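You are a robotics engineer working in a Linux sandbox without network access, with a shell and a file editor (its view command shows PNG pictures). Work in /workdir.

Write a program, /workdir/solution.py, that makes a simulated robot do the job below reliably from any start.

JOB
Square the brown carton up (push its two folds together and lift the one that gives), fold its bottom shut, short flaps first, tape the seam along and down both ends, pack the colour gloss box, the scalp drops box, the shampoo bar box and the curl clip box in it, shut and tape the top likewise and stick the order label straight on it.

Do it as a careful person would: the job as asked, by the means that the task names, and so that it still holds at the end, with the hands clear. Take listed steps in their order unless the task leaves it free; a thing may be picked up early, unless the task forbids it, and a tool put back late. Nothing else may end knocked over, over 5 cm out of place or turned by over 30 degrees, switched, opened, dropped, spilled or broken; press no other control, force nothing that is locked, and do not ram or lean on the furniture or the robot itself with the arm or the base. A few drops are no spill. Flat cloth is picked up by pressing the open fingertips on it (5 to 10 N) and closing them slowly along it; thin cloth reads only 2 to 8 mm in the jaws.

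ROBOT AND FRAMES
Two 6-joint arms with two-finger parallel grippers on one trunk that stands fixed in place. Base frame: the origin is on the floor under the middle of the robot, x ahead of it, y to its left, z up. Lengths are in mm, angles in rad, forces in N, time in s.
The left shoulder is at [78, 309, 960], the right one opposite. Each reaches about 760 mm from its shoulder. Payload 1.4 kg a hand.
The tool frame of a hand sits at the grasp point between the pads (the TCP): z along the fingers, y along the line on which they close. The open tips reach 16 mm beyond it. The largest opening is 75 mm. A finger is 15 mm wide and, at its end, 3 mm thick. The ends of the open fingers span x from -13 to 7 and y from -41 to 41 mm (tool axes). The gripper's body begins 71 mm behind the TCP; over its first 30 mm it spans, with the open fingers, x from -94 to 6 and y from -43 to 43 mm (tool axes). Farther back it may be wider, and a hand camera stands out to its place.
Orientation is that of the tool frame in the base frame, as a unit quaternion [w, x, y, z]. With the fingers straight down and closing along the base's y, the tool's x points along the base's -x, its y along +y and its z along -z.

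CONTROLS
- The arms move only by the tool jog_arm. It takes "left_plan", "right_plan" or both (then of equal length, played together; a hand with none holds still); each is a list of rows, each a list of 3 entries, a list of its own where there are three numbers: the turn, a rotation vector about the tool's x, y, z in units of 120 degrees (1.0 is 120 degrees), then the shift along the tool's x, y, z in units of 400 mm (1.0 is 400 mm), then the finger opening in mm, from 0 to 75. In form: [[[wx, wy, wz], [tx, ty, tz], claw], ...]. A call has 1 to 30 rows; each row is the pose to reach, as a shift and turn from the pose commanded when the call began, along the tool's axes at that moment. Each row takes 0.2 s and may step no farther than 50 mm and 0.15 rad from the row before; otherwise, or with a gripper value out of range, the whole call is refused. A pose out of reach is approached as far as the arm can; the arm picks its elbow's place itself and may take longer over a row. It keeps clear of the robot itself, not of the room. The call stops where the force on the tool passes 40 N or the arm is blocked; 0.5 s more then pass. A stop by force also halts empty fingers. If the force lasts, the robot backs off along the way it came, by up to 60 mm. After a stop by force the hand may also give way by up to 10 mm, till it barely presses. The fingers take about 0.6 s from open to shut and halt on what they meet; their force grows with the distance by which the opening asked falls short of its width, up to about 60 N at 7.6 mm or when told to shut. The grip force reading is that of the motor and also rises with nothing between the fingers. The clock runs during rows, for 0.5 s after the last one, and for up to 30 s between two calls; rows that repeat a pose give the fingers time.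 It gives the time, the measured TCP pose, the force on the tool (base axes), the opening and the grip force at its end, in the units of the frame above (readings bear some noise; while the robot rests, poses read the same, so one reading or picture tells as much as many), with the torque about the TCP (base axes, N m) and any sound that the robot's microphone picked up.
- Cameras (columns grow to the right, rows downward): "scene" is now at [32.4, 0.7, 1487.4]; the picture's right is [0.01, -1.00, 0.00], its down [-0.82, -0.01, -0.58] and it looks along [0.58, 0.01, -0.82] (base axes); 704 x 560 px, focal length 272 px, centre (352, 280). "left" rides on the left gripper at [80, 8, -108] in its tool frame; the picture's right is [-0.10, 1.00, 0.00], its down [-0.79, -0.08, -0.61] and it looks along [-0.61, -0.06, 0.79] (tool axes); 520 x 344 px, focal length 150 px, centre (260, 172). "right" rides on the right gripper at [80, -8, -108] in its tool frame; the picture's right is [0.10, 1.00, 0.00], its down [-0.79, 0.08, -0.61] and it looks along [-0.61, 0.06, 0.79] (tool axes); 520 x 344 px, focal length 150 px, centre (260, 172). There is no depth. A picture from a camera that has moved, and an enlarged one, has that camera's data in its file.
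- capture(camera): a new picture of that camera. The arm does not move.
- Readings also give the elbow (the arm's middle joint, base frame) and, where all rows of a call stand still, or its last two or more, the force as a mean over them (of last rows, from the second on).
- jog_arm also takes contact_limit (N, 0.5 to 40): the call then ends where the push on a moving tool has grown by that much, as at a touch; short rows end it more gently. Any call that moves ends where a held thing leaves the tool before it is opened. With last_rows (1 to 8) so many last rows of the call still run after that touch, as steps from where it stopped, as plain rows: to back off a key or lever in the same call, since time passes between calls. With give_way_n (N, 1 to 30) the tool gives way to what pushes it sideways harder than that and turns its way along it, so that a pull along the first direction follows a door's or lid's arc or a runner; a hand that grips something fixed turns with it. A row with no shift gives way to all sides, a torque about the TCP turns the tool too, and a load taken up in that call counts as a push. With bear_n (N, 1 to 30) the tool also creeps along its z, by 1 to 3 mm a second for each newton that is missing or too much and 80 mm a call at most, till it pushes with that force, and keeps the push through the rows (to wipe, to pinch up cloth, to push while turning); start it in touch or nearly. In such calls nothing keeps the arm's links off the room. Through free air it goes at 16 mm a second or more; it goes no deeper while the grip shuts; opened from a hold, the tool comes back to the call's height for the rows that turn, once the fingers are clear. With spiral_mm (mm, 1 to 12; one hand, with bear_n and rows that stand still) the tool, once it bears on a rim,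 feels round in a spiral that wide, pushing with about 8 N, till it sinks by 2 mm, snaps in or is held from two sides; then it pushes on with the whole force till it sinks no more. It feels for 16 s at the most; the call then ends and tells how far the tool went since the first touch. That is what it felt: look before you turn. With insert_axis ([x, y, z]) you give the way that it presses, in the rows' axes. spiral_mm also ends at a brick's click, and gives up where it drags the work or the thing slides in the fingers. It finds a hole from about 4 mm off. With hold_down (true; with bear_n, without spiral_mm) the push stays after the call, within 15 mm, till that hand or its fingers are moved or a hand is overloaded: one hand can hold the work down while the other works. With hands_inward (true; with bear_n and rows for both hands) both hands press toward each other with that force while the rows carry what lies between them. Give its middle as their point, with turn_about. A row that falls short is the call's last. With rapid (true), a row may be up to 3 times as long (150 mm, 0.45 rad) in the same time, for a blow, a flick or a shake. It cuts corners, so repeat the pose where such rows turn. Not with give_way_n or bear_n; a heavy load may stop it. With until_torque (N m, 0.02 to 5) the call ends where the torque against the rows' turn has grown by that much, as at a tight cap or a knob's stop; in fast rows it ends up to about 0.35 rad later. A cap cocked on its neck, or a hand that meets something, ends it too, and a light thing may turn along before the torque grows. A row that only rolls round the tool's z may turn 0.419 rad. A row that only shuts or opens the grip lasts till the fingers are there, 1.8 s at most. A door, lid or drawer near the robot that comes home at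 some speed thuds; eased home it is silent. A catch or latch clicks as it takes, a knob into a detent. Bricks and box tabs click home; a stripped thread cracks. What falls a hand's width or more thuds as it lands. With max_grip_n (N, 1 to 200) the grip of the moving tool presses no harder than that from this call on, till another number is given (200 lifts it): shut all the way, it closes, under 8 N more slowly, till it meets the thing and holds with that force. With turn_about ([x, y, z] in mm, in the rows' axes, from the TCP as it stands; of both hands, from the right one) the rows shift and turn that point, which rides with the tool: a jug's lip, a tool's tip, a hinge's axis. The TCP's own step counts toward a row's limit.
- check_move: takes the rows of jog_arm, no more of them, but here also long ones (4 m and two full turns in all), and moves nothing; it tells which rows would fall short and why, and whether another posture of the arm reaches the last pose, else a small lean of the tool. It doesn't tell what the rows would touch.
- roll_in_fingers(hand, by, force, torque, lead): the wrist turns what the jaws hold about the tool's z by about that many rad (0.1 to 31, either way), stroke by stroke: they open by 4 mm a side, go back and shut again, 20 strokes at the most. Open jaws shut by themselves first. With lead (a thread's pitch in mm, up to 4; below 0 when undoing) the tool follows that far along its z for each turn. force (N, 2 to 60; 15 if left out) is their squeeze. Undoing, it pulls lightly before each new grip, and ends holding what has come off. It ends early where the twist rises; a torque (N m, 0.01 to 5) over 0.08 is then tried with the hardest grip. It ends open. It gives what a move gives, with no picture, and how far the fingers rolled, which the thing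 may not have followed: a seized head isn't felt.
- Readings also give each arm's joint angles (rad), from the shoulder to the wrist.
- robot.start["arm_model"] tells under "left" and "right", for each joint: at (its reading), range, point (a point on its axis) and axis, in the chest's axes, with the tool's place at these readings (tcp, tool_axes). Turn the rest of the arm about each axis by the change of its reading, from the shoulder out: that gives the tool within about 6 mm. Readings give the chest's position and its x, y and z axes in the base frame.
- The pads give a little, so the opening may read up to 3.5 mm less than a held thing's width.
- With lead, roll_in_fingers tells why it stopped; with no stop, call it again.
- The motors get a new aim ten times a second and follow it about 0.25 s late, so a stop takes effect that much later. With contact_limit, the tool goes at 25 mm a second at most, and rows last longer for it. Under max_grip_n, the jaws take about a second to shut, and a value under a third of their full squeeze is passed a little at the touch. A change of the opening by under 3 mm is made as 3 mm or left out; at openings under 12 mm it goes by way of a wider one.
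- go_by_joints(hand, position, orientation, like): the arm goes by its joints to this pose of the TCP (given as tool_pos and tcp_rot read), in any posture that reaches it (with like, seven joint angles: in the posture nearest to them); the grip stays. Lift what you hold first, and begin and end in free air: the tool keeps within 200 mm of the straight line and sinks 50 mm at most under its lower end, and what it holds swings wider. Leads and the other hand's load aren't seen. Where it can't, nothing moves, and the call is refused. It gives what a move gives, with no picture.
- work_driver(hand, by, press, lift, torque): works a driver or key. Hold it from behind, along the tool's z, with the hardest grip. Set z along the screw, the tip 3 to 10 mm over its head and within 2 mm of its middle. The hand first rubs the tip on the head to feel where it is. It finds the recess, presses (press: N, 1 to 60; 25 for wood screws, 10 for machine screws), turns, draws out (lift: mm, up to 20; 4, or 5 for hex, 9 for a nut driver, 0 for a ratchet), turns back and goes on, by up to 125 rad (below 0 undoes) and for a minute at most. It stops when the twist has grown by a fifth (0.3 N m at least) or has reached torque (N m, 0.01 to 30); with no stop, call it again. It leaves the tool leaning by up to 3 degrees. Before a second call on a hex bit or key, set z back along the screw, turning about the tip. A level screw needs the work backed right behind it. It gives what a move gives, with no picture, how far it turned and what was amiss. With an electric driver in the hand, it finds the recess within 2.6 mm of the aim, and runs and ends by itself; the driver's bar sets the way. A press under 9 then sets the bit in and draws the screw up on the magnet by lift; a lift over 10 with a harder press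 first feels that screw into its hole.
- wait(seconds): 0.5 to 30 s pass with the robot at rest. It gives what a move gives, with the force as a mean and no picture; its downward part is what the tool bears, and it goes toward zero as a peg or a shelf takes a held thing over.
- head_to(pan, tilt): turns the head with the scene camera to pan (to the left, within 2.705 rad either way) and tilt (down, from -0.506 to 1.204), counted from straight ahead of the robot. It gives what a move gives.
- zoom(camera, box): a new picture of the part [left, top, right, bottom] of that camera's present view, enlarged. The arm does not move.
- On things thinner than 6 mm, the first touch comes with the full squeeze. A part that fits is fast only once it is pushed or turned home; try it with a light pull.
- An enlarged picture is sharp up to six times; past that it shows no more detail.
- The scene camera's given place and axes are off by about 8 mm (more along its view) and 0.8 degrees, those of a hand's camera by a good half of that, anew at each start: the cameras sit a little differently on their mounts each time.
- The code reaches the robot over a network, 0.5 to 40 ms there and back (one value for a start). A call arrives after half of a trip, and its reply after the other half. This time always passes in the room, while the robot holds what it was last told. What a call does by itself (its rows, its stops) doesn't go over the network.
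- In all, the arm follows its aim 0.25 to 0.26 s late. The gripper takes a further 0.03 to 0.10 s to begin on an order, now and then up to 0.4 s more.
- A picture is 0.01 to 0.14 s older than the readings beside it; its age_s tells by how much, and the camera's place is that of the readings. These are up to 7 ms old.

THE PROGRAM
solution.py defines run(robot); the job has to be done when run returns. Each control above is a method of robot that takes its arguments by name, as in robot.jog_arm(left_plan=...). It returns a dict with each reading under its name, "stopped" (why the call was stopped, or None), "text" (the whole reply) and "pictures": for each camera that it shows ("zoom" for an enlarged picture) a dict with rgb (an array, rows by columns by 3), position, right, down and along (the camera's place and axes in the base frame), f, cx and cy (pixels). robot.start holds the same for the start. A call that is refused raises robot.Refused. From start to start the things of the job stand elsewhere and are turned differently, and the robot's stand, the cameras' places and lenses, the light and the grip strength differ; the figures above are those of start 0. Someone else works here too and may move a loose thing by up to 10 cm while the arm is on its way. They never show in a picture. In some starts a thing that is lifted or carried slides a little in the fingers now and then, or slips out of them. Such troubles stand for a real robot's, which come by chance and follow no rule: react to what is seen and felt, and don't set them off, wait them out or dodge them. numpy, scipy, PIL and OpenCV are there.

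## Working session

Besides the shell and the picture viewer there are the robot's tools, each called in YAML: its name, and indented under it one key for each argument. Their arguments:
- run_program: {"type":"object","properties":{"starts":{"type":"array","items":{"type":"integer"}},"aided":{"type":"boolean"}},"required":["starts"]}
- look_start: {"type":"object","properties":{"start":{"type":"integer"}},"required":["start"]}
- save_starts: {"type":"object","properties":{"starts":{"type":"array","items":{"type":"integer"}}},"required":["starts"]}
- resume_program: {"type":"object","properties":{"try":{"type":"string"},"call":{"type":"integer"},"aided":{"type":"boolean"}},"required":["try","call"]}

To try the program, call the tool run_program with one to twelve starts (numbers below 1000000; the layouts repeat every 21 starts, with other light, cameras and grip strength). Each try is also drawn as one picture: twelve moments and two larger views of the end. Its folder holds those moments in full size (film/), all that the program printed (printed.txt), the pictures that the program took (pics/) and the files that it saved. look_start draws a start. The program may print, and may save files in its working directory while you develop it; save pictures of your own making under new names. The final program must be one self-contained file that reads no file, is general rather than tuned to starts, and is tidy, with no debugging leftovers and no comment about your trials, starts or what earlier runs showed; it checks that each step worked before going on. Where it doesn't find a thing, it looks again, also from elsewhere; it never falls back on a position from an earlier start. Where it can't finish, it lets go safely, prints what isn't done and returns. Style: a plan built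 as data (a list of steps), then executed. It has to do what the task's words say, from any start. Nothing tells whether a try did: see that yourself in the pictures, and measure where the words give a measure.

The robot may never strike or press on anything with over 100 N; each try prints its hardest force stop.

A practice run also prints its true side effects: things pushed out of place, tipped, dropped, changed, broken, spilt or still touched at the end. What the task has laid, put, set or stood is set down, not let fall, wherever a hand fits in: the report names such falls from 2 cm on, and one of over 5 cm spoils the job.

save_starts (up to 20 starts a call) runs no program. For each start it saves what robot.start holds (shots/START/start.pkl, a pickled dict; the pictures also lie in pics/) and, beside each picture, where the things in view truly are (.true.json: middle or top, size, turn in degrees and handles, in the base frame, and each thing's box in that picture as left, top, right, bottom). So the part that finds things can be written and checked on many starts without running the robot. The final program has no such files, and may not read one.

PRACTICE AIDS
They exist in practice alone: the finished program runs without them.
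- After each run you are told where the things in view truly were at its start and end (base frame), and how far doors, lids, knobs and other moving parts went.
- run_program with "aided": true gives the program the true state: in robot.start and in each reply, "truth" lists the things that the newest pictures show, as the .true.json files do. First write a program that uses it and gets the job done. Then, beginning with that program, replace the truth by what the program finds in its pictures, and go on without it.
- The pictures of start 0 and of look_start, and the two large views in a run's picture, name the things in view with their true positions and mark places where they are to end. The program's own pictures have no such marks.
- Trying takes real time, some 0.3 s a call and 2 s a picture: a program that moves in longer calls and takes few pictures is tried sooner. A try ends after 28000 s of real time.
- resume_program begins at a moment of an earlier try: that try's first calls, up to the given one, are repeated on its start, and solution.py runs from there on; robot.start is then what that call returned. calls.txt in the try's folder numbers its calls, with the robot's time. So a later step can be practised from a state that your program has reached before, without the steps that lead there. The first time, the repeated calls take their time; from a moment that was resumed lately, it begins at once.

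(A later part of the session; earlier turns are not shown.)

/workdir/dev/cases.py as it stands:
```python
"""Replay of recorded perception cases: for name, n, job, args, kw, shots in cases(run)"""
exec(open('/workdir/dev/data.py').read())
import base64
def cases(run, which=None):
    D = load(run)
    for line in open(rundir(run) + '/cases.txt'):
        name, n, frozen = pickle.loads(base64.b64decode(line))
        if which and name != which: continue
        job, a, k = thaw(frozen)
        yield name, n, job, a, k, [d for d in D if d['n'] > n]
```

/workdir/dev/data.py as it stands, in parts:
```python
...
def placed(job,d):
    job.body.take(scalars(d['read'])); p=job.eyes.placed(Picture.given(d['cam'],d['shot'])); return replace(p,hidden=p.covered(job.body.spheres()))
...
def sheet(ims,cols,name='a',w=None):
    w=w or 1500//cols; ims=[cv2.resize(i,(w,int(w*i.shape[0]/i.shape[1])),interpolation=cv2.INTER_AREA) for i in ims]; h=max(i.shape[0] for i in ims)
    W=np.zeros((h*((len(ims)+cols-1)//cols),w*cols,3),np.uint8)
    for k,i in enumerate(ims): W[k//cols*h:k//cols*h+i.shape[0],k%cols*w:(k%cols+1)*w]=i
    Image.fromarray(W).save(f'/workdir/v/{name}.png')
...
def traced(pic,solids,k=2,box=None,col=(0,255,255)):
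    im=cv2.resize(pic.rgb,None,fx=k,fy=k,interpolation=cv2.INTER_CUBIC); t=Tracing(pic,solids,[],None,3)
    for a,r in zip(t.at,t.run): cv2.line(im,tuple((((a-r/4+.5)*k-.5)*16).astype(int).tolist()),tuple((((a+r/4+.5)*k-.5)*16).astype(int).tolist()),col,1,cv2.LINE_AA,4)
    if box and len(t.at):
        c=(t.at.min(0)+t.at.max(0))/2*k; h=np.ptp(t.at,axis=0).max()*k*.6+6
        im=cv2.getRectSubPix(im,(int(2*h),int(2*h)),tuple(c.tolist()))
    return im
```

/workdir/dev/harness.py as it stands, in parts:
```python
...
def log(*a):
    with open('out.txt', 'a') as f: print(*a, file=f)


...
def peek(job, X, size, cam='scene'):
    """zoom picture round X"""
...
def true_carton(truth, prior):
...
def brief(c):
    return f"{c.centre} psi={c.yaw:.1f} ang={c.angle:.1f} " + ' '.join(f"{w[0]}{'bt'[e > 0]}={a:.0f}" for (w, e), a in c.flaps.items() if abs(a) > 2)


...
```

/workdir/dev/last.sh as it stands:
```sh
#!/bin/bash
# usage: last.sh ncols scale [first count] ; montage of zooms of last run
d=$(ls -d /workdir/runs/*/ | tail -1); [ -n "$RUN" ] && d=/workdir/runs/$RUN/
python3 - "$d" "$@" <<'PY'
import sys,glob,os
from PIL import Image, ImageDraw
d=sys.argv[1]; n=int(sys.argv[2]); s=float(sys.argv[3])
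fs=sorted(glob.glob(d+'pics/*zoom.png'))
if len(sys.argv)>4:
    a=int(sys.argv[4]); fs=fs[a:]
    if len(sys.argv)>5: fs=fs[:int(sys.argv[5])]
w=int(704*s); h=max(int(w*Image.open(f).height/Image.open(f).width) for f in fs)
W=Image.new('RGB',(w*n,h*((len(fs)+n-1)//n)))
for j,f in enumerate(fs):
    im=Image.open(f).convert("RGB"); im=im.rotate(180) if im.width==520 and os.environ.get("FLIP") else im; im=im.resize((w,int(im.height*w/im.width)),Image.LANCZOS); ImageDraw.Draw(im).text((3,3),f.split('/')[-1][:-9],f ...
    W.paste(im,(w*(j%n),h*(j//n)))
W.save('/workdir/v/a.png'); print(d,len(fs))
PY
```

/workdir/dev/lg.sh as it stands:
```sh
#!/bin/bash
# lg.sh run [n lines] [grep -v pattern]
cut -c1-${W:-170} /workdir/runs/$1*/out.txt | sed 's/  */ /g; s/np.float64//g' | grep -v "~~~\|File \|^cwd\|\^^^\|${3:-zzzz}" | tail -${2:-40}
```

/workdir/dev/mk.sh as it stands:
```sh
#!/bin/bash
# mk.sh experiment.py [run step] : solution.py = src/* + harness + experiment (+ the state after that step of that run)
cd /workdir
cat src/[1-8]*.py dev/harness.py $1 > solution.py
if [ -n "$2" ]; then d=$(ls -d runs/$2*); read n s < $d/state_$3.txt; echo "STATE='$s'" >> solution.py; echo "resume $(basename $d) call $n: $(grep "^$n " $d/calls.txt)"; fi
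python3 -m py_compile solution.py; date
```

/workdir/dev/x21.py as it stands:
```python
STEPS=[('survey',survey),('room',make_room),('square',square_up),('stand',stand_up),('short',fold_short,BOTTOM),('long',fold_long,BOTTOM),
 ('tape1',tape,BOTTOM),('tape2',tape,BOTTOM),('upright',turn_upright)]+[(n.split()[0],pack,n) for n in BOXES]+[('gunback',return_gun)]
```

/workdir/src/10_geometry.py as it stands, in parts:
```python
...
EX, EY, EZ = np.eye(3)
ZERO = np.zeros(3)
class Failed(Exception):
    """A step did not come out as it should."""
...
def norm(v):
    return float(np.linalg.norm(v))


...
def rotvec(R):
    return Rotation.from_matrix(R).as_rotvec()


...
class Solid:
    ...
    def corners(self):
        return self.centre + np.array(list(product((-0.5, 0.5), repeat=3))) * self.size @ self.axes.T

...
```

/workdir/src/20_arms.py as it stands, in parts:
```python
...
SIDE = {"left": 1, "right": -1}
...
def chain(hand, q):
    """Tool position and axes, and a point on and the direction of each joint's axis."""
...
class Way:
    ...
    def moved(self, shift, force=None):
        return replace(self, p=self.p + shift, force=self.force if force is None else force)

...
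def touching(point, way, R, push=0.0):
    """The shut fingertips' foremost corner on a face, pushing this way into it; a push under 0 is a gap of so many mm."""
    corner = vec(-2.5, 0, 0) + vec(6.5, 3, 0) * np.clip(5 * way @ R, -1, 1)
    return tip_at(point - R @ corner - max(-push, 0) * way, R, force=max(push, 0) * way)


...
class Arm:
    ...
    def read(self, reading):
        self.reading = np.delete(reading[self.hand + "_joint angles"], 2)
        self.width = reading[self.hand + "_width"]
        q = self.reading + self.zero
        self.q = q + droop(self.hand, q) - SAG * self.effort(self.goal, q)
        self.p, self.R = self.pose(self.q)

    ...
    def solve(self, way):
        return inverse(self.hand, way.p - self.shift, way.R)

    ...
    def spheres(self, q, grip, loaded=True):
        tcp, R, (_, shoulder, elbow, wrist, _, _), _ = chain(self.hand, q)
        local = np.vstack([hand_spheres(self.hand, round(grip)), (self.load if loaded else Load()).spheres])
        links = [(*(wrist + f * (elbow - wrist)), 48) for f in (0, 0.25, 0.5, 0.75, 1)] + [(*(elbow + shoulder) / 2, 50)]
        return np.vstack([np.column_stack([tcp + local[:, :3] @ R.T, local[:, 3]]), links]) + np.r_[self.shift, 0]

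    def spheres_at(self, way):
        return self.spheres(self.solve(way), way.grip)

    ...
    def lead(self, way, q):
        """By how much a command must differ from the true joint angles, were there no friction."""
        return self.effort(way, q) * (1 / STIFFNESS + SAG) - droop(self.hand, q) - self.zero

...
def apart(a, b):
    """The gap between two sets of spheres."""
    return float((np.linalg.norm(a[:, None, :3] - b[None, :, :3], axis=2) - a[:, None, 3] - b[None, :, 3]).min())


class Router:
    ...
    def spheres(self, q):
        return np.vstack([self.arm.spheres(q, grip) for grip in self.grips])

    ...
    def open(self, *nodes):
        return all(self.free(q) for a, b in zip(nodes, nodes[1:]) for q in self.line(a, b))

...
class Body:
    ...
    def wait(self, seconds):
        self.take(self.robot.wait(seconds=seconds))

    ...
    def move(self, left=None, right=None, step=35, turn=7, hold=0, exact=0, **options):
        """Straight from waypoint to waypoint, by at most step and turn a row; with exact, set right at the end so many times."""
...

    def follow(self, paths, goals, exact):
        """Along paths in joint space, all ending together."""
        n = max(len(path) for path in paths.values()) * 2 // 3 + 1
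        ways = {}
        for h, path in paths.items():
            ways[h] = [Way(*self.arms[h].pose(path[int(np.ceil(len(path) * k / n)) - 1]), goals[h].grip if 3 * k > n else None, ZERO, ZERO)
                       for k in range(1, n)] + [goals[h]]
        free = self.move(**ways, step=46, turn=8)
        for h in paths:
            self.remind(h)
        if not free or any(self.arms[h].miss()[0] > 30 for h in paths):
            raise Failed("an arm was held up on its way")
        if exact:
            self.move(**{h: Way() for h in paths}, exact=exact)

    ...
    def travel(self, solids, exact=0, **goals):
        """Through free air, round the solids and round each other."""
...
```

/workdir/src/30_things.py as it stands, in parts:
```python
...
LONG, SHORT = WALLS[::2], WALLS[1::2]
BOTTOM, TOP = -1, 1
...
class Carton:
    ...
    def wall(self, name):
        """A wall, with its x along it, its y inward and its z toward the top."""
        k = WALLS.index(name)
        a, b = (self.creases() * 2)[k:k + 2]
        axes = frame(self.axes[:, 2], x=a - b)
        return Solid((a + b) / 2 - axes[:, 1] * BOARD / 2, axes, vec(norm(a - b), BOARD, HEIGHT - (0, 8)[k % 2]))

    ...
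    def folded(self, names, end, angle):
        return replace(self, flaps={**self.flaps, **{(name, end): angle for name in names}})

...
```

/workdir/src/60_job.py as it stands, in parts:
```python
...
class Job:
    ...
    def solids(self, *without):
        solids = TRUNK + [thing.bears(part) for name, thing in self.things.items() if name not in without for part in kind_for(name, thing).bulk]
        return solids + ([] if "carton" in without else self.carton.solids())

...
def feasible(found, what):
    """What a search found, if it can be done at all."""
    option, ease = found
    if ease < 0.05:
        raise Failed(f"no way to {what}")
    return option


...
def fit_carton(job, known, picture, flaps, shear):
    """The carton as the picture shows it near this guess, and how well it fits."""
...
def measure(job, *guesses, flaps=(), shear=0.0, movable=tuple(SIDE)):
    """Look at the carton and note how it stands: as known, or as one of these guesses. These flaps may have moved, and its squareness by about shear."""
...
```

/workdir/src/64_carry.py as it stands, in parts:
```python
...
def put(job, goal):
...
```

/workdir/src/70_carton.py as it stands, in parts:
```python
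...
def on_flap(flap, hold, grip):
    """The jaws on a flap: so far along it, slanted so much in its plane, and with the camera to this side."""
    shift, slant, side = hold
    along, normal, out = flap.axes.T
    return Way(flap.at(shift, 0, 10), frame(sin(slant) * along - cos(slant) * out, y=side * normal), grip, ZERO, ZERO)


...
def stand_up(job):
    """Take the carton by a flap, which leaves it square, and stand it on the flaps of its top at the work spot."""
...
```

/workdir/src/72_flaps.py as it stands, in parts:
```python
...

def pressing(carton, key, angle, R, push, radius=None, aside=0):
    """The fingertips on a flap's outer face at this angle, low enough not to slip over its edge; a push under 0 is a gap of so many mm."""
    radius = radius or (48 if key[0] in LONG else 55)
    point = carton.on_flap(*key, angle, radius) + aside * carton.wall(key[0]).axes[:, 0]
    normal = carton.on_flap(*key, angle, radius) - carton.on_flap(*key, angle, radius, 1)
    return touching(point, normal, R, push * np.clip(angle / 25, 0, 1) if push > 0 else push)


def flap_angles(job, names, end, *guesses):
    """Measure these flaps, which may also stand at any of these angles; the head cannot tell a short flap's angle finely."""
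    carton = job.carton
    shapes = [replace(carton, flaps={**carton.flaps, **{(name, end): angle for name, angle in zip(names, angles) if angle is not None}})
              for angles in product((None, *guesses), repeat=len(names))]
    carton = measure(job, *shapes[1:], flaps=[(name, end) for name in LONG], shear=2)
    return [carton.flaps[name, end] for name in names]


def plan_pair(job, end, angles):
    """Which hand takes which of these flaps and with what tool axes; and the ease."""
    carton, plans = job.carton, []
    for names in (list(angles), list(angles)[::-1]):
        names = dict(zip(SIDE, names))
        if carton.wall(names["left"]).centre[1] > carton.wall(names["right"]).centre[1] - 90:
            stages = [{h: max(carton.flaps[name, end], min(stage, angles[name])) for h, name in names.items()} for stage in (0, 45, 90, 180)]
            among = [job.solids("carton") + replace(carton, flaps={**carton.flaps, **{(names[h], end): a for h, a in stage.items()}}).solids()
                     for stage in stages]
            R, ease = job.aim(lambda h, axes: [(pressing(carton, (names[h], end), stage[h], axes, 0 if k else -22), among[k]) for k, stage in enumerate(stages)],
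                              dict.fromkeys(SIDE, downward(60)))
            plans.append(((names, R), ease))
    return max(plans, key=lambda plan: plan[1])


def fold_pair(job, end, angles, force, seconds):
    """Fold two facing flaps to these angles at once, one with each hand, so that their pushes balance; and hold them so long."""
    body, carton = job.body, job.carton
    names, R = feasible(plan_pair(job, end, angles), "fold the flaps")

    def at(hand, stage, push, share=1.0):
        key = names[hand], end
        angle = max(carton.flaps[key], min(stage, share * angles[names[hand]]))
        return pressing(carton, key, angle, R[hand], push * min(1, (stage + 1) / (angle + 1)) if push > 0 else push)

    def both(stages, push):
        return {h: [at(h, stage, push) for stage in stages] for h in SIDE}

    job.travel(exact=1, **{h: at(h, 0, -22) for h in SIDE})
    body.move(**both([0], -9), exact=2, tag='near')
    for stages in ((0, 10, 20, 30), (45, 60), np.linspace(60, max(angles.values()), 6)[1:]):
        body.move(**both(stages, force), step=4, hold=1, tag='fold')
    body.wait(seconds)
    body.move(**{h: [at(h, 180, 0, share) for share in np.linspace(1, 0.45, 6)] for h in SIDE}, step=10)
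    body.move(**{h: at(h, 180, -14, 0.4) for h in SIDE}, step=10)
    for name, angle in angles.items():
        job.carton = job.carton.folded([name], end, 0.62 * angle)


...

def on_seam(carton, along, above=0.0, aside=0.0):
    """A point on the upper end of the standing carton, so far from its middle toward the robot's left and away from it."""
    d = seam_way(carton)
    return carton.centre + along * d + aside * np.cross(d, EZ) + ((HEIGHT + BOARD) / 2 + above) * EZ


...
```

resume_program:
  try: "063_start12"
  call: 193
  aided: true

```text
start 12: the program ran to its end; ended at 498 s after 42 calls; force stops 0; side effects: none; picture: runs/068_start12/film.png
truly, at the start (base frame, mm): brown carton middle [440.0, -145.0, 742.0], turned -90.0 degrees; colour gloss box middle [359.0, 245.0, 758.0], turned 14.0 degrees; brown carton inside top [398.0, -145.0, 818.0], turned -90.0 degrees; scalp drops box middle [491.0, 96.0, 758.0], turned 84.0 degrees; shampoo bar box middle [310.0, 81.0, 755.0], turned -53.0 degrees; curl clip box middle [533.0, 201.0, 752.0], turned -28.0 degrees; order label middle [590.0, 80.0, 815.0], turned -90.0 degrees; brown carton left bottom flap middle [358.0, -110.0, 748.0], turned to 0.0 degrees (shut 90.0, open 0.0); brown carton front bottom flap middle [354.0, -145.0, 742.0], turned to 0.0 degrees (shut 90.0, open 0.0); brown carton left wall middle [440.0, -110.0, 748.0], turned to 2.0 degrees (shut 90.0, open 0.0); brown carton back bottom flap middle [354.0, -295.0, 751.0], turned to 0.0 degrees (shut 90.0, open 0.0); brown carton left top flap middle [522.0, -110.0, 748.0], turned to 0.0 degrees (shut 90.0, open 0.0); brown carton front top flap middle [526.0, -145.0, 742.0], turned to 0.0 degrees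 (shut 90.0, open 0.0); brown carton back wall middle [440.0, -295.0, 751.0], turned to 178.0 degrees (shut 90.0, open 0.0); brown carton back top flap middle [526.0, -295.0, 751.0], turned to 0.0 degrees (shut 90.0, open 0.0); label feeder middle [616.0, 80.0, 777.0], turned -90.0 degrees
truly, at the end (base frame, mm): brown carton middle [364.0, -21.0, 864.0], turned -97.0 degrees; colour gloss box middle [359.0, 245.0, 758.0], turned 14.0 degrees; brown carton inside top [440.0, -30.0, 906.0], turned -97.0 degrees; scalp drops box middle [491.0, 96.0, 758.0], turned 84.0 degrees; shampoo bar box middle [438.0, 334.0, 755.0], turned 96.0 degrees; curl clip box middle [533.0, 201.0, 752.0], turned -28.0 degrees; order label middle [590.0, 93.0, 815.0], turned -109.0 degrees; brown carton back bottom flap middle [493.0, -37.0, 943.0], turned to 37.1 degrees (shut 90.0, open 0.0); brown carton back wall middle [516.0, -39.0, 864.0], turned to 90.3 degrees (shut 90.0, open 0.0); brown carton right bottom flap middle [432.0, -103.0, 909.0], turned to 89.3 degrees (shut 90.0, open 0.0); brown carton left bottom flap middle [448.0, 43.0, 911.0], turned to 85.3 degrees (shut 90.0, open 0.0); brown carton right wall middle [427.0, -141.0, 864.0], turned to 89.7 degrees (shut 90.0, open 0.0); brown carton back top flap middle [517.0, -39.0, 778.0], turned to -0.6 degrees (shut 90.0, open 0.0); brown carton left wall middle [453.0, 81.0, 864.0], turned to 89.7 degrees (shut 90.0, open 0.0); brown carton front bottom flap middle [363.0, -21.0, 950.0], turned to -1.3 degrees (shut 90.0, open 0.0); label feeder middle [616.0, 80.0, 777.0], turned -90.0 degrees
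truly, parts that move: brown carton left bottom flap turns from 90 (shut) to 0 (open) degrees: 0 at the start, 0 to 143.5 on the way, 85.3 at the end; brown carton front bottom flap turns from 90 (shut) to 0 (open) degrees: 0 at the start, -1.5 to 12.5 on the way, -1.3 at the end; brown carton left wall turns from 90 (shut) to 0 (open) degrees: 2 at the start, 2 to 89.7 on the way, 89.7 at the end; brown carton back bottom flap turns from 90 (shut) to 0 (open) degrees: 0 at the start, -1.5 to 80.2 on the way, 37.1 at the end; brown carton left top flap turns from 90 (shut) to 0 (open) degrees: 0 at the start, 0 to 0 on the way, 0 at the end; brown carton front top flap turns from 90 (shut) to 0 (open) degrees: 0 at the start, -3 to 0.7 on the way, -0.5 at the end; brown carton back wall turns from 90 (shut) to 0 (open) degrees: 178 at the start, 90.3 to 178 on the way, 90.3 at the end; brown carton back top flap turns from 90 (shut) to 0 (open) degrees: 0 at the start, -0.6 to 1.5 on the way, -0.6 at the end
failed in long
```

```bash
cd /workdir && W=200 dev/lg.sh 068 70 'near #'
```

```text
 seen #194 [ 426.5 -104.8 864. ] psi=104.3 ang=88.2 s=[0.52, 0.52] moved=[-0.1 0.3] -0.2
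 TRUE #194 [ 429.8 -105.7 864. ] psi=104.9 ang=87.4 up=[-0. -0.] n=11
aim 0.29 [('l', (0.29), [-0.06, -0.58, -0.81], [-0.02, 0.81, -0.58]), ('r', 0.58, [0.0, 0.41, -0.91], [-0.0, -0.91, -0.41])]
 fold #203 t=399.3 l tip=[402.7 -10.3 947.7] e=[ 1.2 4. -3.6] re=[0.8 0.6 0.8] w=0.0
 fold #203 t=399.3 r tip=[ 450.4 -199.1 951.1] e=[-0.9 -3.1 -1.7] re=[-0.4 0. -0.4] w=0.0
 fold #204 t=401.8 l tip=[407.8 -32.5 931.6] e=[ 1.1 9.9 -5.9] re=[1.9 0.6 1.3] w=0.0
 fold #204 t=401.8 r tip=[ 447.1 -177.7 932.1] e=[ 1.5 -5. -2.6] re=[-0.5 0. -0.7] w=0.0
 fold #205 t=406.8 l tip=[399.9 -38.3 868.1] e=[-9. -1.4 -2.5] re=[-0. 1.9 -0.1] w=0.0
 fold #205 t=406.8 r tip=[ 441.2 -181.2 864.1] e=[-2.1 -8.4 -5.6] re=[-2.2 0.8 -0.4] w=0.0
 seen #209 [ 428.1 -104.3 864. ] psi=103.9 ang=88.5 rb=86 bb=-3 lb=86 s=[0.5, 0.5, 0.48, 0.45, 0.42] moved=[1.5 0.4] -0.4
 TRUE #209 [ 432.3 -105.7 864. ] psi=104.3 ang=87.7 rb=90 lb=85 up=[-0.1 -0. ] n=11
== short done #209 t=417.5 cpu=10.3
 seen #210 [ 428.2 -104.8 864. ] psi=103.9 ang=88.1 rb=86 bb=-3 lb=86 s=[0.51, 0.51] moved=[ 0.1 -0.5] 0.0
 TRUE #210 [ 432.3 -105.7 864. ] psi=104.3 ang=87.7 rb=90 lb=85 up=[-0.1 -0. ] n=11
aim 1.0 [('l', 1.0, [0.57, -0.48, -0.67], [0.78, 0.57, 0.25]), ('r', (1.0), [0.35, 0.2, -0.91], [-0.79, -0.46, -0.41])]
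aim 0.64 [('l', (0.64), [0.37, -0.64, -0.67], [-0.92, -0.14, -0.37]), ('r', 1.0, [0.16, 0.13, -0.98], [-0.5, 0.86, 0.04])]
 ?? #216 r e=[-1.1 -1.9 -5.1] p=[524.3 -89. 971.1] q=[0.42, 0.76, 0.82, 1.15, 1.53, -0.09] dq=[ 0.2 -0.2 -0.7 0.1 0.1 0.1] cmd=[-0.1 1.1 0.2 1. 1.1 -0.7] apart=51 trunk=147
 fold #219 t=447.6 l tip=[ 355.6 -129.1 940.4] e=[-16.1 -9. -14.6] re=[ 0.5 3. -2.9] w=0.0
 fold #219 t=447.6 r tip=[494.5 -93.4 954.5] e=[ 8. 1.6 -1.7] re=[ 0.2 -1.4 -0.2] w=0.0
 fold #220 t=449.9 l tip=[366.6 -97.8 882.8] e=[-21.9 16.4 -53.9] re=[ 6.4 7.8 -1.2] w=0.0
 fold #220 t=449.9 r tip=[ 462.4 -102.8 929.7] e=[-5.1 -4. -9.2] re=[-1.3 1.8 0.3] w=0.0
 fold #221 t=452.9 l tip=[387.2 -75.5 867.8] e=[-19.1 28.7 -48.3] re=[9.2 6.8 0.7] w=0.0
 fold #221 t=452.9 r tip=[ 443.8 -107.1 915.5] e=[-15.2 -8.1 0.5] re=[-1.7 3.1 -0.3] w=0.0
 seen #228 [484.5 -86.2 864. ] psi=93.4 ang=88.6 rb=86 bb=-8 lb=86 s=[0.36, 0.49, 0.49, 0.5, 0.52] moved=[56.3 18.6] -10.5
 TRUE #228 [489. -87.8 864. ] psi=94.1 ang=87.4 rb=89 bb=39 lb=85 up=[0. 0.] n=11
 seen #229 [484.6 -86.3 864. ] psi=93.3 ang=88.5 rb=86 bb=-8 lb=86 s=[0.52, 0.52] moved=[ 0. -0.1] -0.1
 TRUE #229 [489. -87.8 864. ] psi=94.1 ang=87.4 rb=89 bb=39 lb=85 up=[0. 0.] n=11
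hold right (-25, -60, 1) [ 418.4 -150. 95. ] 0.16
 !! reach right -0.3
 ?? #231 r e=[ 5.1 0.8 -24.7] p=[ 580.6 -117.8 969.4] q=[0.03, 1.26, 0.37, 1.5, 0.52, 1.51] dq=[ -0. 1.8 -21.4 17.8 0.5 -0.2] cmd=[ 0.5 3. -3.3 3. -0.6 0.4] apart=562 trunk=101
 clamped #235 t=497.5 r tip=[562.9 -44.4 944.1] e=[-1.8 0.3 -7.5] re=[-0.3 1.1 0.3] w=0.0
Traceback (most recent call last):
<run_path>.Failed: the flap is not in the fingers
```

```bash
cd /workdir && cat > dev/x22.py <<'EOF'
def ask(job, seq):
    plans = {}
    for h in SIDE:
        p0, R0 = chain(h, job.body.arms[h].command)[:2]
        plans[h + '_plan'] = []
        for qs in seq:
            p, R = chain(h, qs[h])[:2]
            plans[h + '_plan'].append([(rotvec(R0.T @ R) / np.radians(120)).tolist(), (R0.T @ (p - p0) / 400).tolist(), 0.0])
    return job.body.robot.check_move(**plans)
def probe(job):
    body, carton, end = job.body, job.carton, BOTTOM
    names, R = feasible(plan_pair(job, end, dict.fromkeys(LONG, 90)), "fold the flaps")
    at = lambda h, a, push: pressing(carton, (names[h], end), a, R[h], push)
    job.travel(exact=1, **{h: at(h, 0, -22) for h in SIDE})
    seq = []
    for a in (0, 10, 20, 30, 45, 60, 75, 90):
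        qs = {}
        for h, arm in body.arms.items():
            w = at(h, a, 7); q = arm.solve(w); qs[h] = q + arm.lead(w, q)
        seq.append(qs)
        log(a, apart(*[body.arms[h].spheres_at(at(h, a, 7))[6:] for h in SIDE]), apart(*[body.arms[h].spheres(qs[h], 0)[6:] for h in SIDE]))
    r = ask(job, seq); log(r['text']); log(sorted(r))
    peek(job, carton.centre + 150 * EZ, 600)
STEPS=[('short',None),('probe',probe)]
EOF
dev/mk.sh dev/x22.py 068_start12 short
```

```text
resume 068_start12 call 209: 209 417.5 s zoom
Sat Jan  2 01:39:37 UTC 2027
```

resume_program:
  try: "068_start12"
  call: 209
  aided: true

```text
start 12: the program ran to its end; ended at 435 s after 9 calls; force stops 0; side effects: none; picture: runs/069_start12/film.png
truly, at the start (base frame, mm): brown carton middle [440.0, -145.0, 742.0], turned -90.0 degrees; colour gloss box middle [359.0, 245.0, 758.0], turned 14.0 degrees; brown carton inside top [398.0, -145.0, 818.0], turned -90.0 degrees; scalp drops box middle [491.0, 96.0, 758.0], turned 84.0 degrees; shampoo bar box middle [310.0, 81.0, 755.0], turned -53.0 degrees; curl clip box middle [533.0, 201.0, 752.0], turned -28.0 degrees; order label middle [590.0, 80.0, 815.0], turned -90.0 degrees; brown carton left bottom flap middle [358.0, -110.0, 748.0], turned to 0.0 degrees (shut 90.0, open 0.0); brown carton front bottom flap middle [354.0, -145.0, 742.0], turned to 0.0 degrees (shut 90.0, open 0.0); brown carton left wall middle [440.0, -110.0, 748.0], turned to 2.0 degrees (shut 90.0, open 0.0); brown carton back bottom flap middle [354.0, -295.0, 751.0], turned to 0.0 degrees (shut 90.0, open 0.0); brown carton left top flap middle [522.0, -110.0, 748.0], turned to 0.0 degrees (shut 90.0, open 0.0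); brown carton front top flap middle [526.0, -145.0, 742.0], turned to 0.0 degrees (shut 90.0, open 0.0); brown carton back wall middle [440.0, -295.0, 751.0], turned to 178.0 degrees (shut 90.0, open 0.0); brown carton back top flap middle [526.0, -295.0, 751.0], turned to 0.0 degrees (shut 90.0, open 0.0); label feeder middle [616.0, 80.0, 777.0], turned -90.0 degrees
truly, at the end (base frame, mm): brown carton middle [357.0, -122.0, 864.0], turned -76.0 degrees; colour gloss box middle [359.0, 245.0, 758.0], turned 14.0 degrees; brown carton inside top [431.0, -103.0, 906.0], turned -76.0 degrees; scalp drops box middle [491.0, 96.0, 758.0], turned 84.0 degrees; shampoo bar box middle [438.0, 334.0, 755.0], turned 96.0 degrees; curl clip box middle [533.0, 201.0, 752.0], turned -28.0 degrees; order label middle [590.0, 80.0, 815.0], turned -90.0 degrees; brown carton back bottom flap middle [508.0, -90.0, 950.0], turned to -0.5 degrees (shut 90.0, open 0.0); brown carton front bottom flap middle [356.0, -122.0, 950.0], turned to -1.5 degrees (shut 90.0, open 0.0); brown carton back wall middle [507.0, -90.0, 864.0], turned to 92.3 degrees (shut 90.0, open 0.0); brown carton right bottom flap middle [452.0, -177.0, 908.0], turned to 89.6 degrees (shut 90.0, open 0.0); brown carton left bottom flap middle [413.0, -35.0, 911.0], turned to 85.2 degrees (shut 90.0, open 0.0); brown carton right wall middle [460.0, -214.0, 864.0], turned to 87.7 degrees (shut 90.0, open 0.0); brown carton left wall middle [405.0, 3.0, 864.0], turned to 87.7 degrees (shut 90.0, open 0.0); brown carton back top flap middle [507.0, -90.0, 778.0], turned to 0.4 degrees (shut 90.0, open 0.0); brown carton left top flap middle [405.0, 3.0, 782.0], turned to 0.0 degrees (shut 90.0, open 0.0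)
truly, parts that move: brown carton left bottom flap turns from 90 (shut) to 0 (open) degrees: 0 at the start, 0 to 143.5 on the way, 85.2 at the end; brown carton front bottom flap turns from 90 (shut) to 0 (open) degrees: 0 at the start, -1.5 to 0 on the way, -1.5 at the end; brown carton left wall turns from 90 (shut) to 0 (open) degrees: 2 at the start, 2 to 87.7 on the way, 87.7 at the end; brown carton back bottom flap turns from 90 (shut) to 0 (open) degrees: 0 at the start, -1.5 to 1.4 on the way, -0.5 at the end; brown carton left top flap turns from 90 (shut) to 0 (open) degrees: 0 at the start, 0 to 0 on the way, 0 at the end; brown carton front top flap turns from 90 (shut) to 0 (open) degrees: 0 at the start, 0 to 0.6 on the way, 0.6 at the end; brown carton back wall turns from 90 (shut) to 0 (open) degrees: 178 at the start, 92.3 to 178 on the way, 92.3 at the end; brown carton back top flap turns from 90 (shut) to 0 (open) degrees: 0 at the start, -0.3 to 0.4 on the way, 0.4 at the end
```

```bash
cd /workdir && W=1200 dev/lg.sh 069 30; dev/last.sh 1 1 -1
```

```text
aim 1.0 [('l', 1.0, [0.57, -0.48, -0.67], [0.78, 0.57, 0.25]), ('r', (1.0), [0.35, 0.2, -0.91], [-0.79, -0.46, -0.41])]
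aim 0.64 [('l', (0.64), [0.37, -0.64, -0.67], [-0.92, -0.14, -0.37]), ('r', 1.0, [0.16, 0.13, -0.98], [-0.5, 0.86, 0.04])]
0 80.45370620672492 90.58255254888945
10 69.44436795625477 73.79144071114943
20 59.361833051579794 63.65121653683035
30 52.69885115885893 55.697768773220744
45 48.139118127758366 50.38402924125471
60 42.55382266466957 51.113114288174685
75 36.19247943211653 53.744332933837754
90 31.435447217223754 60.90033973230631
every row is in reach
['every row is in reach', 'pictures', 'stopped', 'text', 'truth']
== probe done #218 t=435.0 cpu=6.0
/workdir/runs/069_start12/ 1
```

View /workdir/v/a.png

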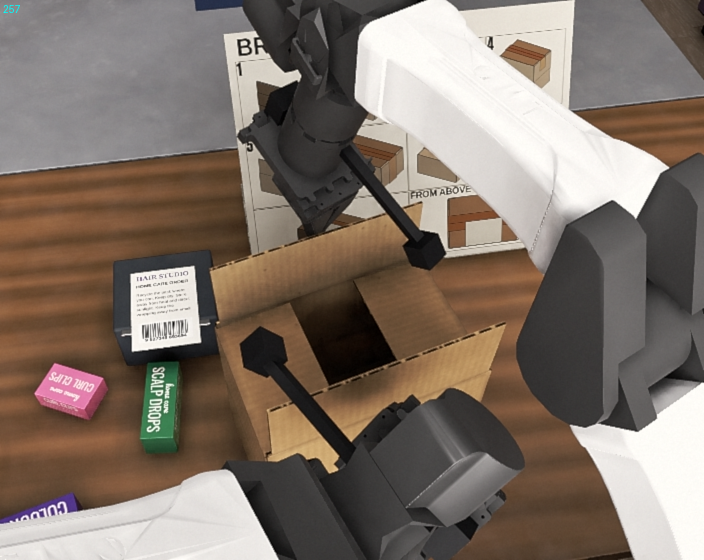

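```bash
cd /workdir && python3 - <<'EOF'
s=open('src/20_arms.py').read()
s=s.replace('''    def follow(self, paths, goals, exact):''','''    def trace(self, ways, **pace):
        """Through each hand's waypoints one at a time, making up at each for what it missed the last by: for work whose force is not well known."""
        offsets = dict.fromkeys(ways, ZERO)
        for stage in zip(*ways.values()):
            if not self.move(**{h: way.moved(offsets[h]) for h, way in zip(ways, stage)}, hold=1, **pace):
                raise Failed("a hand has run into something")
            for h, way in zip(ways, stage):
                offset = offsets[h] + 0.7 * (way.p - self.arms[h].p)
                offsets[h] = offset * min(1, 20 / max(norm(offset), 1))
            log('  trace', *[f"{h[0]} {self.arms[h].tip} e={self.arms[h].p - way.p} o={offsets[h]}" for h, way in zip(ways, stage)])

    def follow(self, paths, goals, exact):''')
open('src/20_arms.py','w').write(s)
s=open('src/72_flaps.py').read()
a=s.index('def pressing'); b=s.index('def flap_angles')
s=s[:a]+'''def pressing(carton, key, angle, R, push, radius=55, aside=0):
    """The fingertips on a flap's outer face at this angle; a push under 0 is a gap of so many mm."""
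    point = carton.on_flap(*key, angle, radius)
    return touching(point + aside * carton.wall(key[0]).axes[:, 0], point - carton.on_flap(*key, angle, radius, 1), R, push)


def bending(carton, key, angle, R, **where):
    """The fingertips bend a flap from where it rests to this angle, with the force that its crease takes."""
    full = 7.0 if key[0] in LONG else 5.0
    return pressing(carton, key, angle, R, full * np.clip((angle - carton.flaps[key]) / 14, 0, 1), **where)


'''+s[b:]
a=s.index('def fold_pair'); b=s.index('def on_seam')
s=s[:a]+'''def fold_pair(job, end, angles):
    """Fold two facing flaps to these angles at once, one with each hand, so that their pushes balance; and hold them till the creases have set."""
    body, carton = job.body, job.carton
    names, R = feasible(plan_pair(job, end, angles), "fold the flaps")
    keys, last = {h: (names[h], end) for h in SIDE}, max(angles.values())
    stages = [*np.arange(min(carton.flaps[key] for key in keys.values()), last, 9), last, last]
    course = {h: np.clip(stages, carton.flaps[keys[h]], angles[names[h]]) for h in SIDE}
    job.travel(exact=1, **{h: pressing(carton, keys[h], course[h][0], R[h], -22) for h in SIDE})
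    body.move(**{h: pressing(carton, keys[h], course[h][0], R[h], -7) for h in SIDE}, exact=2, tag='near')
    body.trace({h: [bending(carton, keys[h], angle, R[h]) for angle in course[h][1:]] for h in SIDE}, step=5)
    body.wait(5)
    body.move(**{h: [pressing(carton, keys[h], share * course[h][-1], R[h], 0) for share in np.linspace(1, 0.5, 6)] for h in SIDE}, step=10)
    body.move(**{h: pressing(carton, keys[h], 0.45 * course[h][-1], R[h], -14) for h in SIDE}, step=10)
    for name, angle in angles.items():
        job.carton = job.carton.folded([name], end, 0.6 * angle)


def fold_short(job, end):
    """A flap springs back by two fifths, so the short ones are bent well past shut: else the long ones would catch on their corners."""
    if end == BOTTOM:
        stand_up(job)
    fold_pair(job, end, dict.fromkeys(SHORT, 148))
    if min(flap_angles(job, SHORT, end, 0)) < 60:
        raise Failed("the short flaps do not stay down")


def fold_long(job, end):
    measure(job, shear=2)
    fold_pair(job, end, dict.fromkeys(LONG, 90))
    if min(flap_angles(job, LONG, end, 15)) < 38:
        raise Failed("the long flaps do not fold")


'''+s[b:]
s=s.replace("for stage in (0, 45, 90, 180)]","for stage in (0, 45, 90, 138)]")
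open('src/72_flaps.py','w').write(s)
EOF
dev/mk.sh dev/x21.py 063_start12 stand
cat > /tmp/t6.py <<'EOF'
exec(open('/workdir/dev/cases.py').read())
ims=[]
for name,n,job,a,k,shots in cases('068_start12','measure'):
    d=shots[0]; pic=placed(job,d)
    if d['n']!=228: continue
    tc=true_carton(d['truth'],job.carton)[0]; tc=tc.put(tc.centre)
    for g in (tc,tc.folded(['back'],-1,-8),tc.folded(['back'],-1,54),tc.folded(['back'],-1,15)):
        c,s=fit_carton(job,g,pic,k['flaps'],2); print('  ',brief(c),s)
        if len(ims)<2: ims+=[traced(pic,c.solids())]
sheet(ims,2,w=700)
EOF
OMP_NUM_THREADS=1 python3 /tmp/t6.py
```

```text
resume 063_start12 call 193: 193 378.4 s zoom
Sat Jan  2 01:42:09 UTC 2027
   [483.5 -86.3 864.1] psi=94.0 ang=87.6 rb=89 bb=37 lb=85 0.5716254018988456
   [483.9 -86.5 864.1] psi=93.7 ang=88.0 rb=89 bb=-12 lb=85 0.5303994006622086
   [483.7 -86.5 864.1] psi=93.9 ang=87.9 rb=89 bb=37 lb=85 0.5716558213029743
   [485.  -86.5 864.1] psi=93.3 ang=88.4 rb=89 bb=9 lb=85 0.5249599750415221
```

View /workdir/v/a.png

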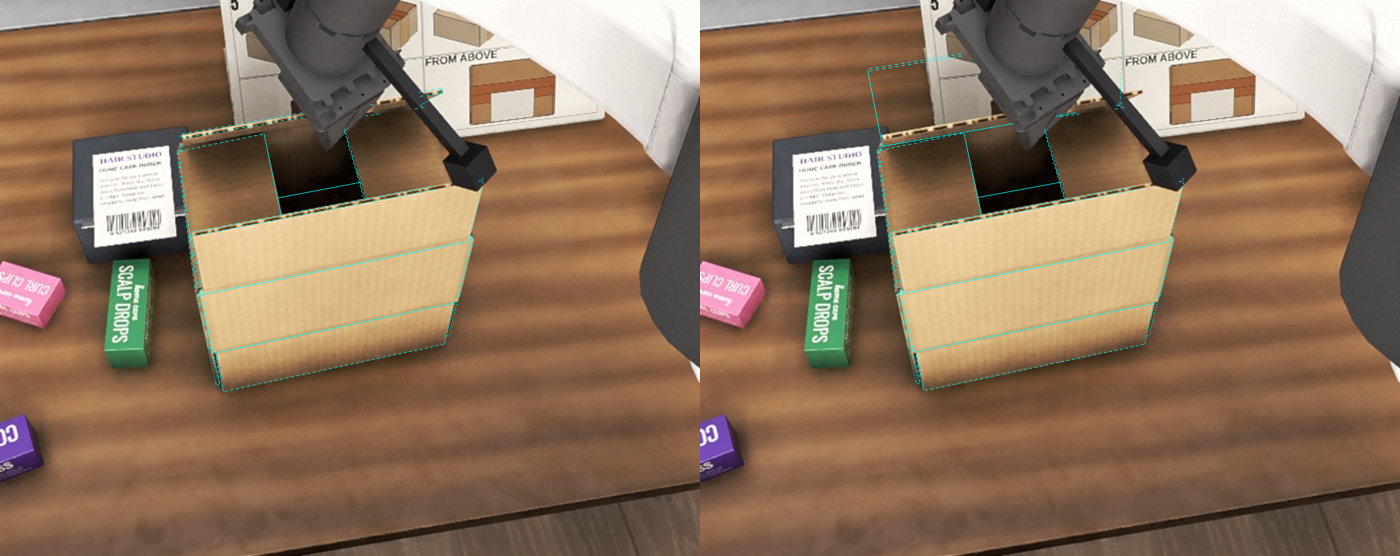

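resume_program:
  try: "063_start12"
  call: 193
  aided: true

```text
start 12: the program ran to its end; ended at 485 s after 59 calls; force stops 0; side effects: none; picture: runs/070_start12/film.png
truly, at the start (base frame, mm): brown carton middle [440.0, -145.0, 742.0], turned -90.0 degrees; colour gloss box middle [359.0, 245.0, 758.0], turned 14.0 degrees; brown carton inside top [398.0, -145.0, 818.0], turned -90.0 degrees; scalp drops box middle [491.0, 96.0, 758.0], turned 84.0 degrees; shampoo bar box middle [310.0, 81.0, 755.0], turned -53.0 degrees; curl clip box middle [533.0, 201.0, 752.0], turned -28.0 degrees; order label middle [590.0, 80.0, 815.0], turned -90.0 degrees; brown carton left bottom flap middle [358.0, -110.0, 748.0], turned to 0.0 degrees (shut 90.0, open 0.0); brown carton front bottom flap middle [354.0, -145.0, 742.0], turned to 0.0 degrees (shut 90.0, open 0.0); brown carton left wall middle [440.0, -110.0, 748.0], turned to 2.0 degrees (shut 90.0, open 0.0); brown carton back bottom flap middle [354.0, -295.0, 751.0], turned to 0.0 degrees (shut 90.0, open 0.0); brown carton left top flap middle [522.0, -110.0, 748.0], turned to 0.0 degrees (shut 90.0, open 0.0); brown carton front top flap middle [526.0, -145.0, 742.0], turned to 0.0 degrees (shut 90.0, open 0.0); brown carton back wall middle [440.0, -295.0, 751.0], turned to 178.0 degrees (shut 90.0, open 0.0); brown carton back top flap middle [526.0, -295.0, 751.0], turned to 0.0 degrees (shut 90.0, open 0.0); label feeder middle [616.0, 80.0, 777.0], turned -90.0 degrees
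truly, at the end (base frame, mm): brown carton middle [284.0, -104.0, 864.0], turned -93.0 degrees; colour gloss box middle [359.0, 245.0, 758.0], turned 14.0 degrees; scalp drops box middle [491.0, 96.0, 758.0], turned 84.0 degrees; shampoo bar box middle [438.0, 334.0, 755.0], turned 96.0 degrees; curl clip box middle [533.0, 201.0, 752.0], turned -28.0 degrees; order label middle [590.0, 80.0, 815.0], turned -90.0 degrees; brown carton back bottom flap middle [431.0, -114.0, 950.0], turned to 9.0 degrees (shut 90.0, open 0.0); brown carton back wall middle [437.0, -115.0, 864.0], turned to 91.3 degrees (shut 90.0, open 0.0); brown carton left bottom flap middle [363.0, -36.0, 911.0], turned to 86.5 degrees (shut 90.0, open 0.0); brown carton right bottom flap middle [358.0, -183.0, 908.0], turned to 90.2 degrees (shut 90.0, open 0.0); brown carton front bottom flap middle [302.0, -105.0, 946.0], turned to 28.0 degrees (shut 90.0, open 0.0); brown carton left wall middle [366.0, 2.0, 864.0], turned to 88.7 degrees (shut 90.0, open 0.0); brown carton back top flap middle [437.0, -115.0, 778.0], turned to 0.3 degrees (shut 90.0, open 0.0); brown carton right wall middle [355.0, -221.0, 864.0], turned to 88.7 degrees (shut 90.0, open 0.0); brown carton left top flap middle [366.0, 2.0, 782.0], turned to 0.0 degrees (shut 90.0, open 0.0); brown carton right top flap middle [355.0, -221.0, 782.0], turned to -0.0 degrees (shut 90.0, open 0.0)
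truly, parts that move: brown carton left bottom flap turns from 90 (shut) to 0 (open) degrees: 0 at the start, 0 to 146.6 on the way, 86.5 at the end; brown carton front bottom flap turns from 90 (shut) to 0 (open) degrees: 0 at the start, -2.2 to 61 on the way, 28 at the end; brown carton left wall turns from 90 (shut) to 0 (open) degrees: 2 at the start, 2 to 90.3 on the way, 88.7 at the end; brown carton back bottom flap turns from 90 (shut) to 0 (open) degrees: 0 at the start, -2.4 to 27.3 on the way, 9 at the end; brown carton left top flap turns from 90 (shut) to 0 (open) degrees: 0 at the start, 0 to 0 on the way, 0 at the end; brown carton front top flap turns from 90 (shut) to 0 (open) degrees: 0 at the start, 0 to 10.9 on the way, 1.3 at the end; brown carton back wall turns from 90 (shut) to 0 (open) degrees: 178 at the start, 89.7 to 178 on the way, 91.3 at the end; brown carton back top flap turns from 90 (shut) to 0 (open) degrees: 0 at the start, -0.8 to 0.7 on the way, 0.3 at the end
failed in long
```

```bash
cd /workdir && W=200 dev/lg.sh 070 100 'near #'
```

```text
 seen #194 [ 426.5 -104.8 864. ] psi=104.3 ang=88.2 s=[0.52, 0.52] moved=[-0.1 0.3] -0.2
 TRUE #194 [ 429.8 -105.7 864. ] psi=104.9 ang=87.4 up=[-0. -0.] n=11
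aim 0.29 [('l', (0.29), [-0.06, -0.58, -0.81], [-0.02, 0.81, -0.58]), ('r', 0.58, [0.0, 0.41, -0.91], [-0.0, -0.91, -0.41])]
 trace l [397.1 5.1 958.5] e=[-0.2 0.9 0.9] o=[ 0.1 -0.6 -0.6] r [ 456.1 -210.2 960.4] e=[0.5 4. 1.3] o=[-0.4 -2.8 -0.9]
 trace l [402.7 -3.9 955.8] e=[3.3 0.2 0. ] o=[-2.2 -0.8 -0.7] r [ 450.7 -209.5 955.2] e=[-3. -3.2 -2. ] o=[ 1.7 -0.6 0.5]
 trace l [401. -9.1 951.3] e=[-0.1 2.8 -1.4] o=[-2.2 -2.7 0.3] r [ 451. -202.2 951.3] e=[-0.6 -3.6 -2.8] o=[2.1 2. 2.4]
 trace l [402.5 -18. 946.5] e=[-0.1 1.2 -1.9] o=[-2.1 -3.5 1.6] r [ 450.6 -193.7 949. ] e=[ 0.8 -2.6 -0.8] o=[1.6 3.8 3. ]
 trace l [403.8 -25.7 942. ] e=[-0.3 1.3 -1.9] o=[-1.9 -4.5 3. ] r [ 449.5 -187.4 944.8] e=[ 1.3 -2.6 0.4] o=[0.6 5.6 2.7]
 trace l [404.4 -29.8 937.1] e=[-1.2 6.6 -3.1] o=[-1.1 -9.1 5.1] r [ 447.4 -180.3 938.9] e=[ 0.9 -1.4 0.8] o=[-0. 6.6 2.2]
 trace l [405. -34.8 933.8] e=[-2.1 10. -1.9] o=[ 0.4 -16.1 6.4] r [ 446.8 -175.6 933.6] e=[ 1.6 -5.5 0.9] o=[-1.1 10.5 1.6]
 trace l [406.7 -41.2 927.5] e=[-1.6 8. -0.9] o=[ 1.3 -19. 6.2] r [ 444.3 -167.3 927.5] e=[ 0.3 -5. 0.7] o=[-1.3 14. 1.1]
 trace l [409.8 -53.8 919.4] e=[ 0.6 -2.1 -0.9] o=[ 0.9 -17.5 6.8] r [ 441.4 -160.7 915.6] e=[-1.4 -3.1 -4. ] o=[-0.4 16.2 3.9]
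 trace l [411.5 -56.9 905.2] e=[ 1.5 -4.1 -6.5] o=[ -0.2 -14.6 11.4] r [ 440.6 -156.9 907.2] e=[-1.4 -0.3 -3.8] o=[ 0.6 16.4 6.6]
 trace l [411.5 -56.7 901.9] e=[ 1. -4.3 -1.2] o=[ -0.9 -11.6 12.2] r [ 440.1 -154.7 902.4] e=[-1.4 2.2 -0. ] o=[ 1.6 14.9 6.6]
 trace l [405.8 -52.9 893.9] e=[-4.6 -2.1 -0.8] o=[ 2.3 -10.1 12.8] r [ 440.9 -156.4 893.4] e=[-0.5 2.2 -0.5] o=[ 2. 13.4 7. ]
 trace l [405.8 -50.1 889.9] e=[-4.5 -2.2 3.3] o=[ 5.5 -8.6 10.5] r [ 440.8 -156.6 885.7] e=[-0.7 4.9 -0.3] o=[2.5 9.9 7.2]
 trace l [408.5 -44.1 880.4] e=[-1.4 -0.5 1.4] o=[ 6.5 -8.3 9.5] r [ 441.7 -163.3 877.6] e=[-0.4 2.3 -0.9] o=[2.8 8.4 7.8]
 trace l [406.4 -35.3 869. ] e=[-2.8 3. -3.1] o=[ 8.4 -10.3 11.7] r [ 443.2 -170.5 873.1] e=[0.2 0.3 1.3] o=[2.6 8.1 6.8]
 trace l [406.4 -34. 867.4] e=[-1.8 -2. 1.1] o=[ 9.6 -9. 11. ] r [ 445.8 -177.1 867.2] e=[ 1.8 -0.1 1.3] o=[1.4 8.2 5.9]
 trace l [407.3 -33.4 867.6] e=[-0.4 -4.1 3.4] o=[10. -6.1 8.6] r [ 446.4 -179.8 865.7] e=[1.8 0.3 2.1] o=[0.1 8. 4.5]
 trace l [407.6 -32.9 868.5] e=[-0.2 -3.5 4.1] o=[10.1 -3.6 5.7] r [ 445.6 -179.6 865.5] e=[1. 0.5 1.8] o=[-0.6 7.6 3.2]
 seen #224 [ 425.9 -103.1 864. ] psi=103.4 ang=88.1 rb=89 bb=-3 lb=89 s=[0.52, 0.52, 0.48, 0.45, 0.42] moved=[-0.7 1.6] -0.9
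 TRUE #224 [ 429.5 -104.5 864. ] psi=103.9 ang=87.4 rb=90 lb=87 up=[ 0. -0.] n=11
== short done #224 t=427.7 cpu=9.4
 seen #225 [ 425.9 -103.1 864. ] psi=103.4 ang=88.1 rb=89 bb=-3 lb=89 s=[0.52, 0.52] moved=[0. 0.] 0.0
 TRUE #225 [ 429.5 -104.5 864. ] psi=103.9 ang=87.4 rb=90 lb=87 up=[ 0. -0.] n=11
aim 1.0 [('l', 1.0, [-0.06, -0.58, -0.81], [0.85, 0.39, -0.35]), ('r', 1.0, [0.18, 0.56, -0.81], [-0.98, 0.06, -0.18])]
aim 0.84 [('l', (0.84), [0.37, -0.64, -0.67], [-0.92, -0.14, -0.37]), ('r', 1.0, [0.04, 0.2, -0.98], [-0.5, 0.85, 0.16])]
 trace l [ 349.3 -115.6 965.7] e=[-0.5 1.3 -1.1] o=[ 0.4 -0.9 0.7] r [497.3 -87.3 966.6] e=[-3.1 -0.7 -2.5] o=[2.2 0.5 1.8]
 trace l [ 360.5 -115.8 964.1] e=[ 2.3 -0.9 -1.3] o=[-1.2 -0.2 1.7] r [490.8 -87.8 964. ] e=[-1.2 0.7 -3.8] o=[ 3. -0. 4.4]
 trace l [ 374.5 -109.1 962.9] e=[ 7.3 4.8 -0.5] o=[-6.3 -3.6 2. ] r [486.2 -91.1 963.5] e=[ 2. -0.7 -1.6] o=[1.6 0.4 5.6]
 trace l [ 381.1 -110.9 957.6] e=[ 5.5 2. -2.4] o=[-10.2 -5. 3.7] r [474. -93.2 963.9] e=[-2.5 -1. 2.7] o=[3.4 1.1 3.7]
 trace l [ 388.7 -105.8 950.5] e=[ 5.5 6.3 -4.8] o=[-14. -9.4 7.1] r [469.9 -94.8 961.8] e=[-0.2 -0.9 5.7] o=[ 3.5 1.8 -0.3]
 trace l [387.4 -97. 921.1] e=[ -2.1 13.5 -28.2] o=[ -7.2 -10.7 15.3] r [437.9 -99.6 934.2] e=[-24.4 -3.9 -15.3] o=[17.5 3.8 8.9]
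 trace l [399.3 -91.5 920.4] e=[ 4.6 18.1 -22. ] o=[ -5.2 -11.7 15.3] r [ 444.6 -102.5 924.7] e=[-12.3 -5.5 -17.7] o=[15.1 4.4 12.3]
 trace l [401.2 -94.7 911.3] e=[ 3. 14. -23.4] o=[ -3.7 -11. 16.3] r [ 444.3 -101. 922.9] e=[ -9.4 -3.1 -11.8] o=[14.2 4.3 13.4]
 trace l [395.8 -92.3 900.1] e=[ -4.6 15.7 -26.4] o=[ -0.2 -10.7 16.9] r [ 445.8 -104.7 915. ] e=[ -5.7 -6. -11.5] o=[12.3 5.8 14.6]
 trace l [394.5 -93.7 899.4] e=[ -7. 14.1 -18.7] o=[ 2.5 -11.2 16.4] r [ 446.2 -102.9 907.4] e=[ -4.1 -4. -10.6] o=[10.8 6.1 15.7]
 trace l [394.4 -97.7 902.4] e=[ -7.3 10.2 -13.3] o=[ 4.7 -11.3 15.8] r [ 451.2 -102. 909.7] e=[ 1.2 -3.1 -5.8] o=[ 8.5 7. 16.7]
 trace l [ 396.6 -100.4 906.1] e=[-5.2 7.7 -9.6] o=[ 5.7 -11.4 15.4] r [ 452.3 -100.5 913.1] e=[ 2.2 -1.7 -2.4] o=[ 6.5 7.7 17.3]
 seen #252 [ 357.4 -108.6 864. ] psi=86.9 ang=89.1 fb=28 rb=89 bb=9 lb=89 s=[0.32, 0.48, 0.58, 0.54, 0.58] moved=[-68.4 -5.5] -16.5
 TRUE #252 [ 360.5 -109.5 864. ] psi=87.2 ang=88.7 fb=28 rb=90 bb=9 lb=86 up=[0. 0.] n=11
Traceback (most recent call last):
<run_path>.Failed: the long flaps do not fold
```

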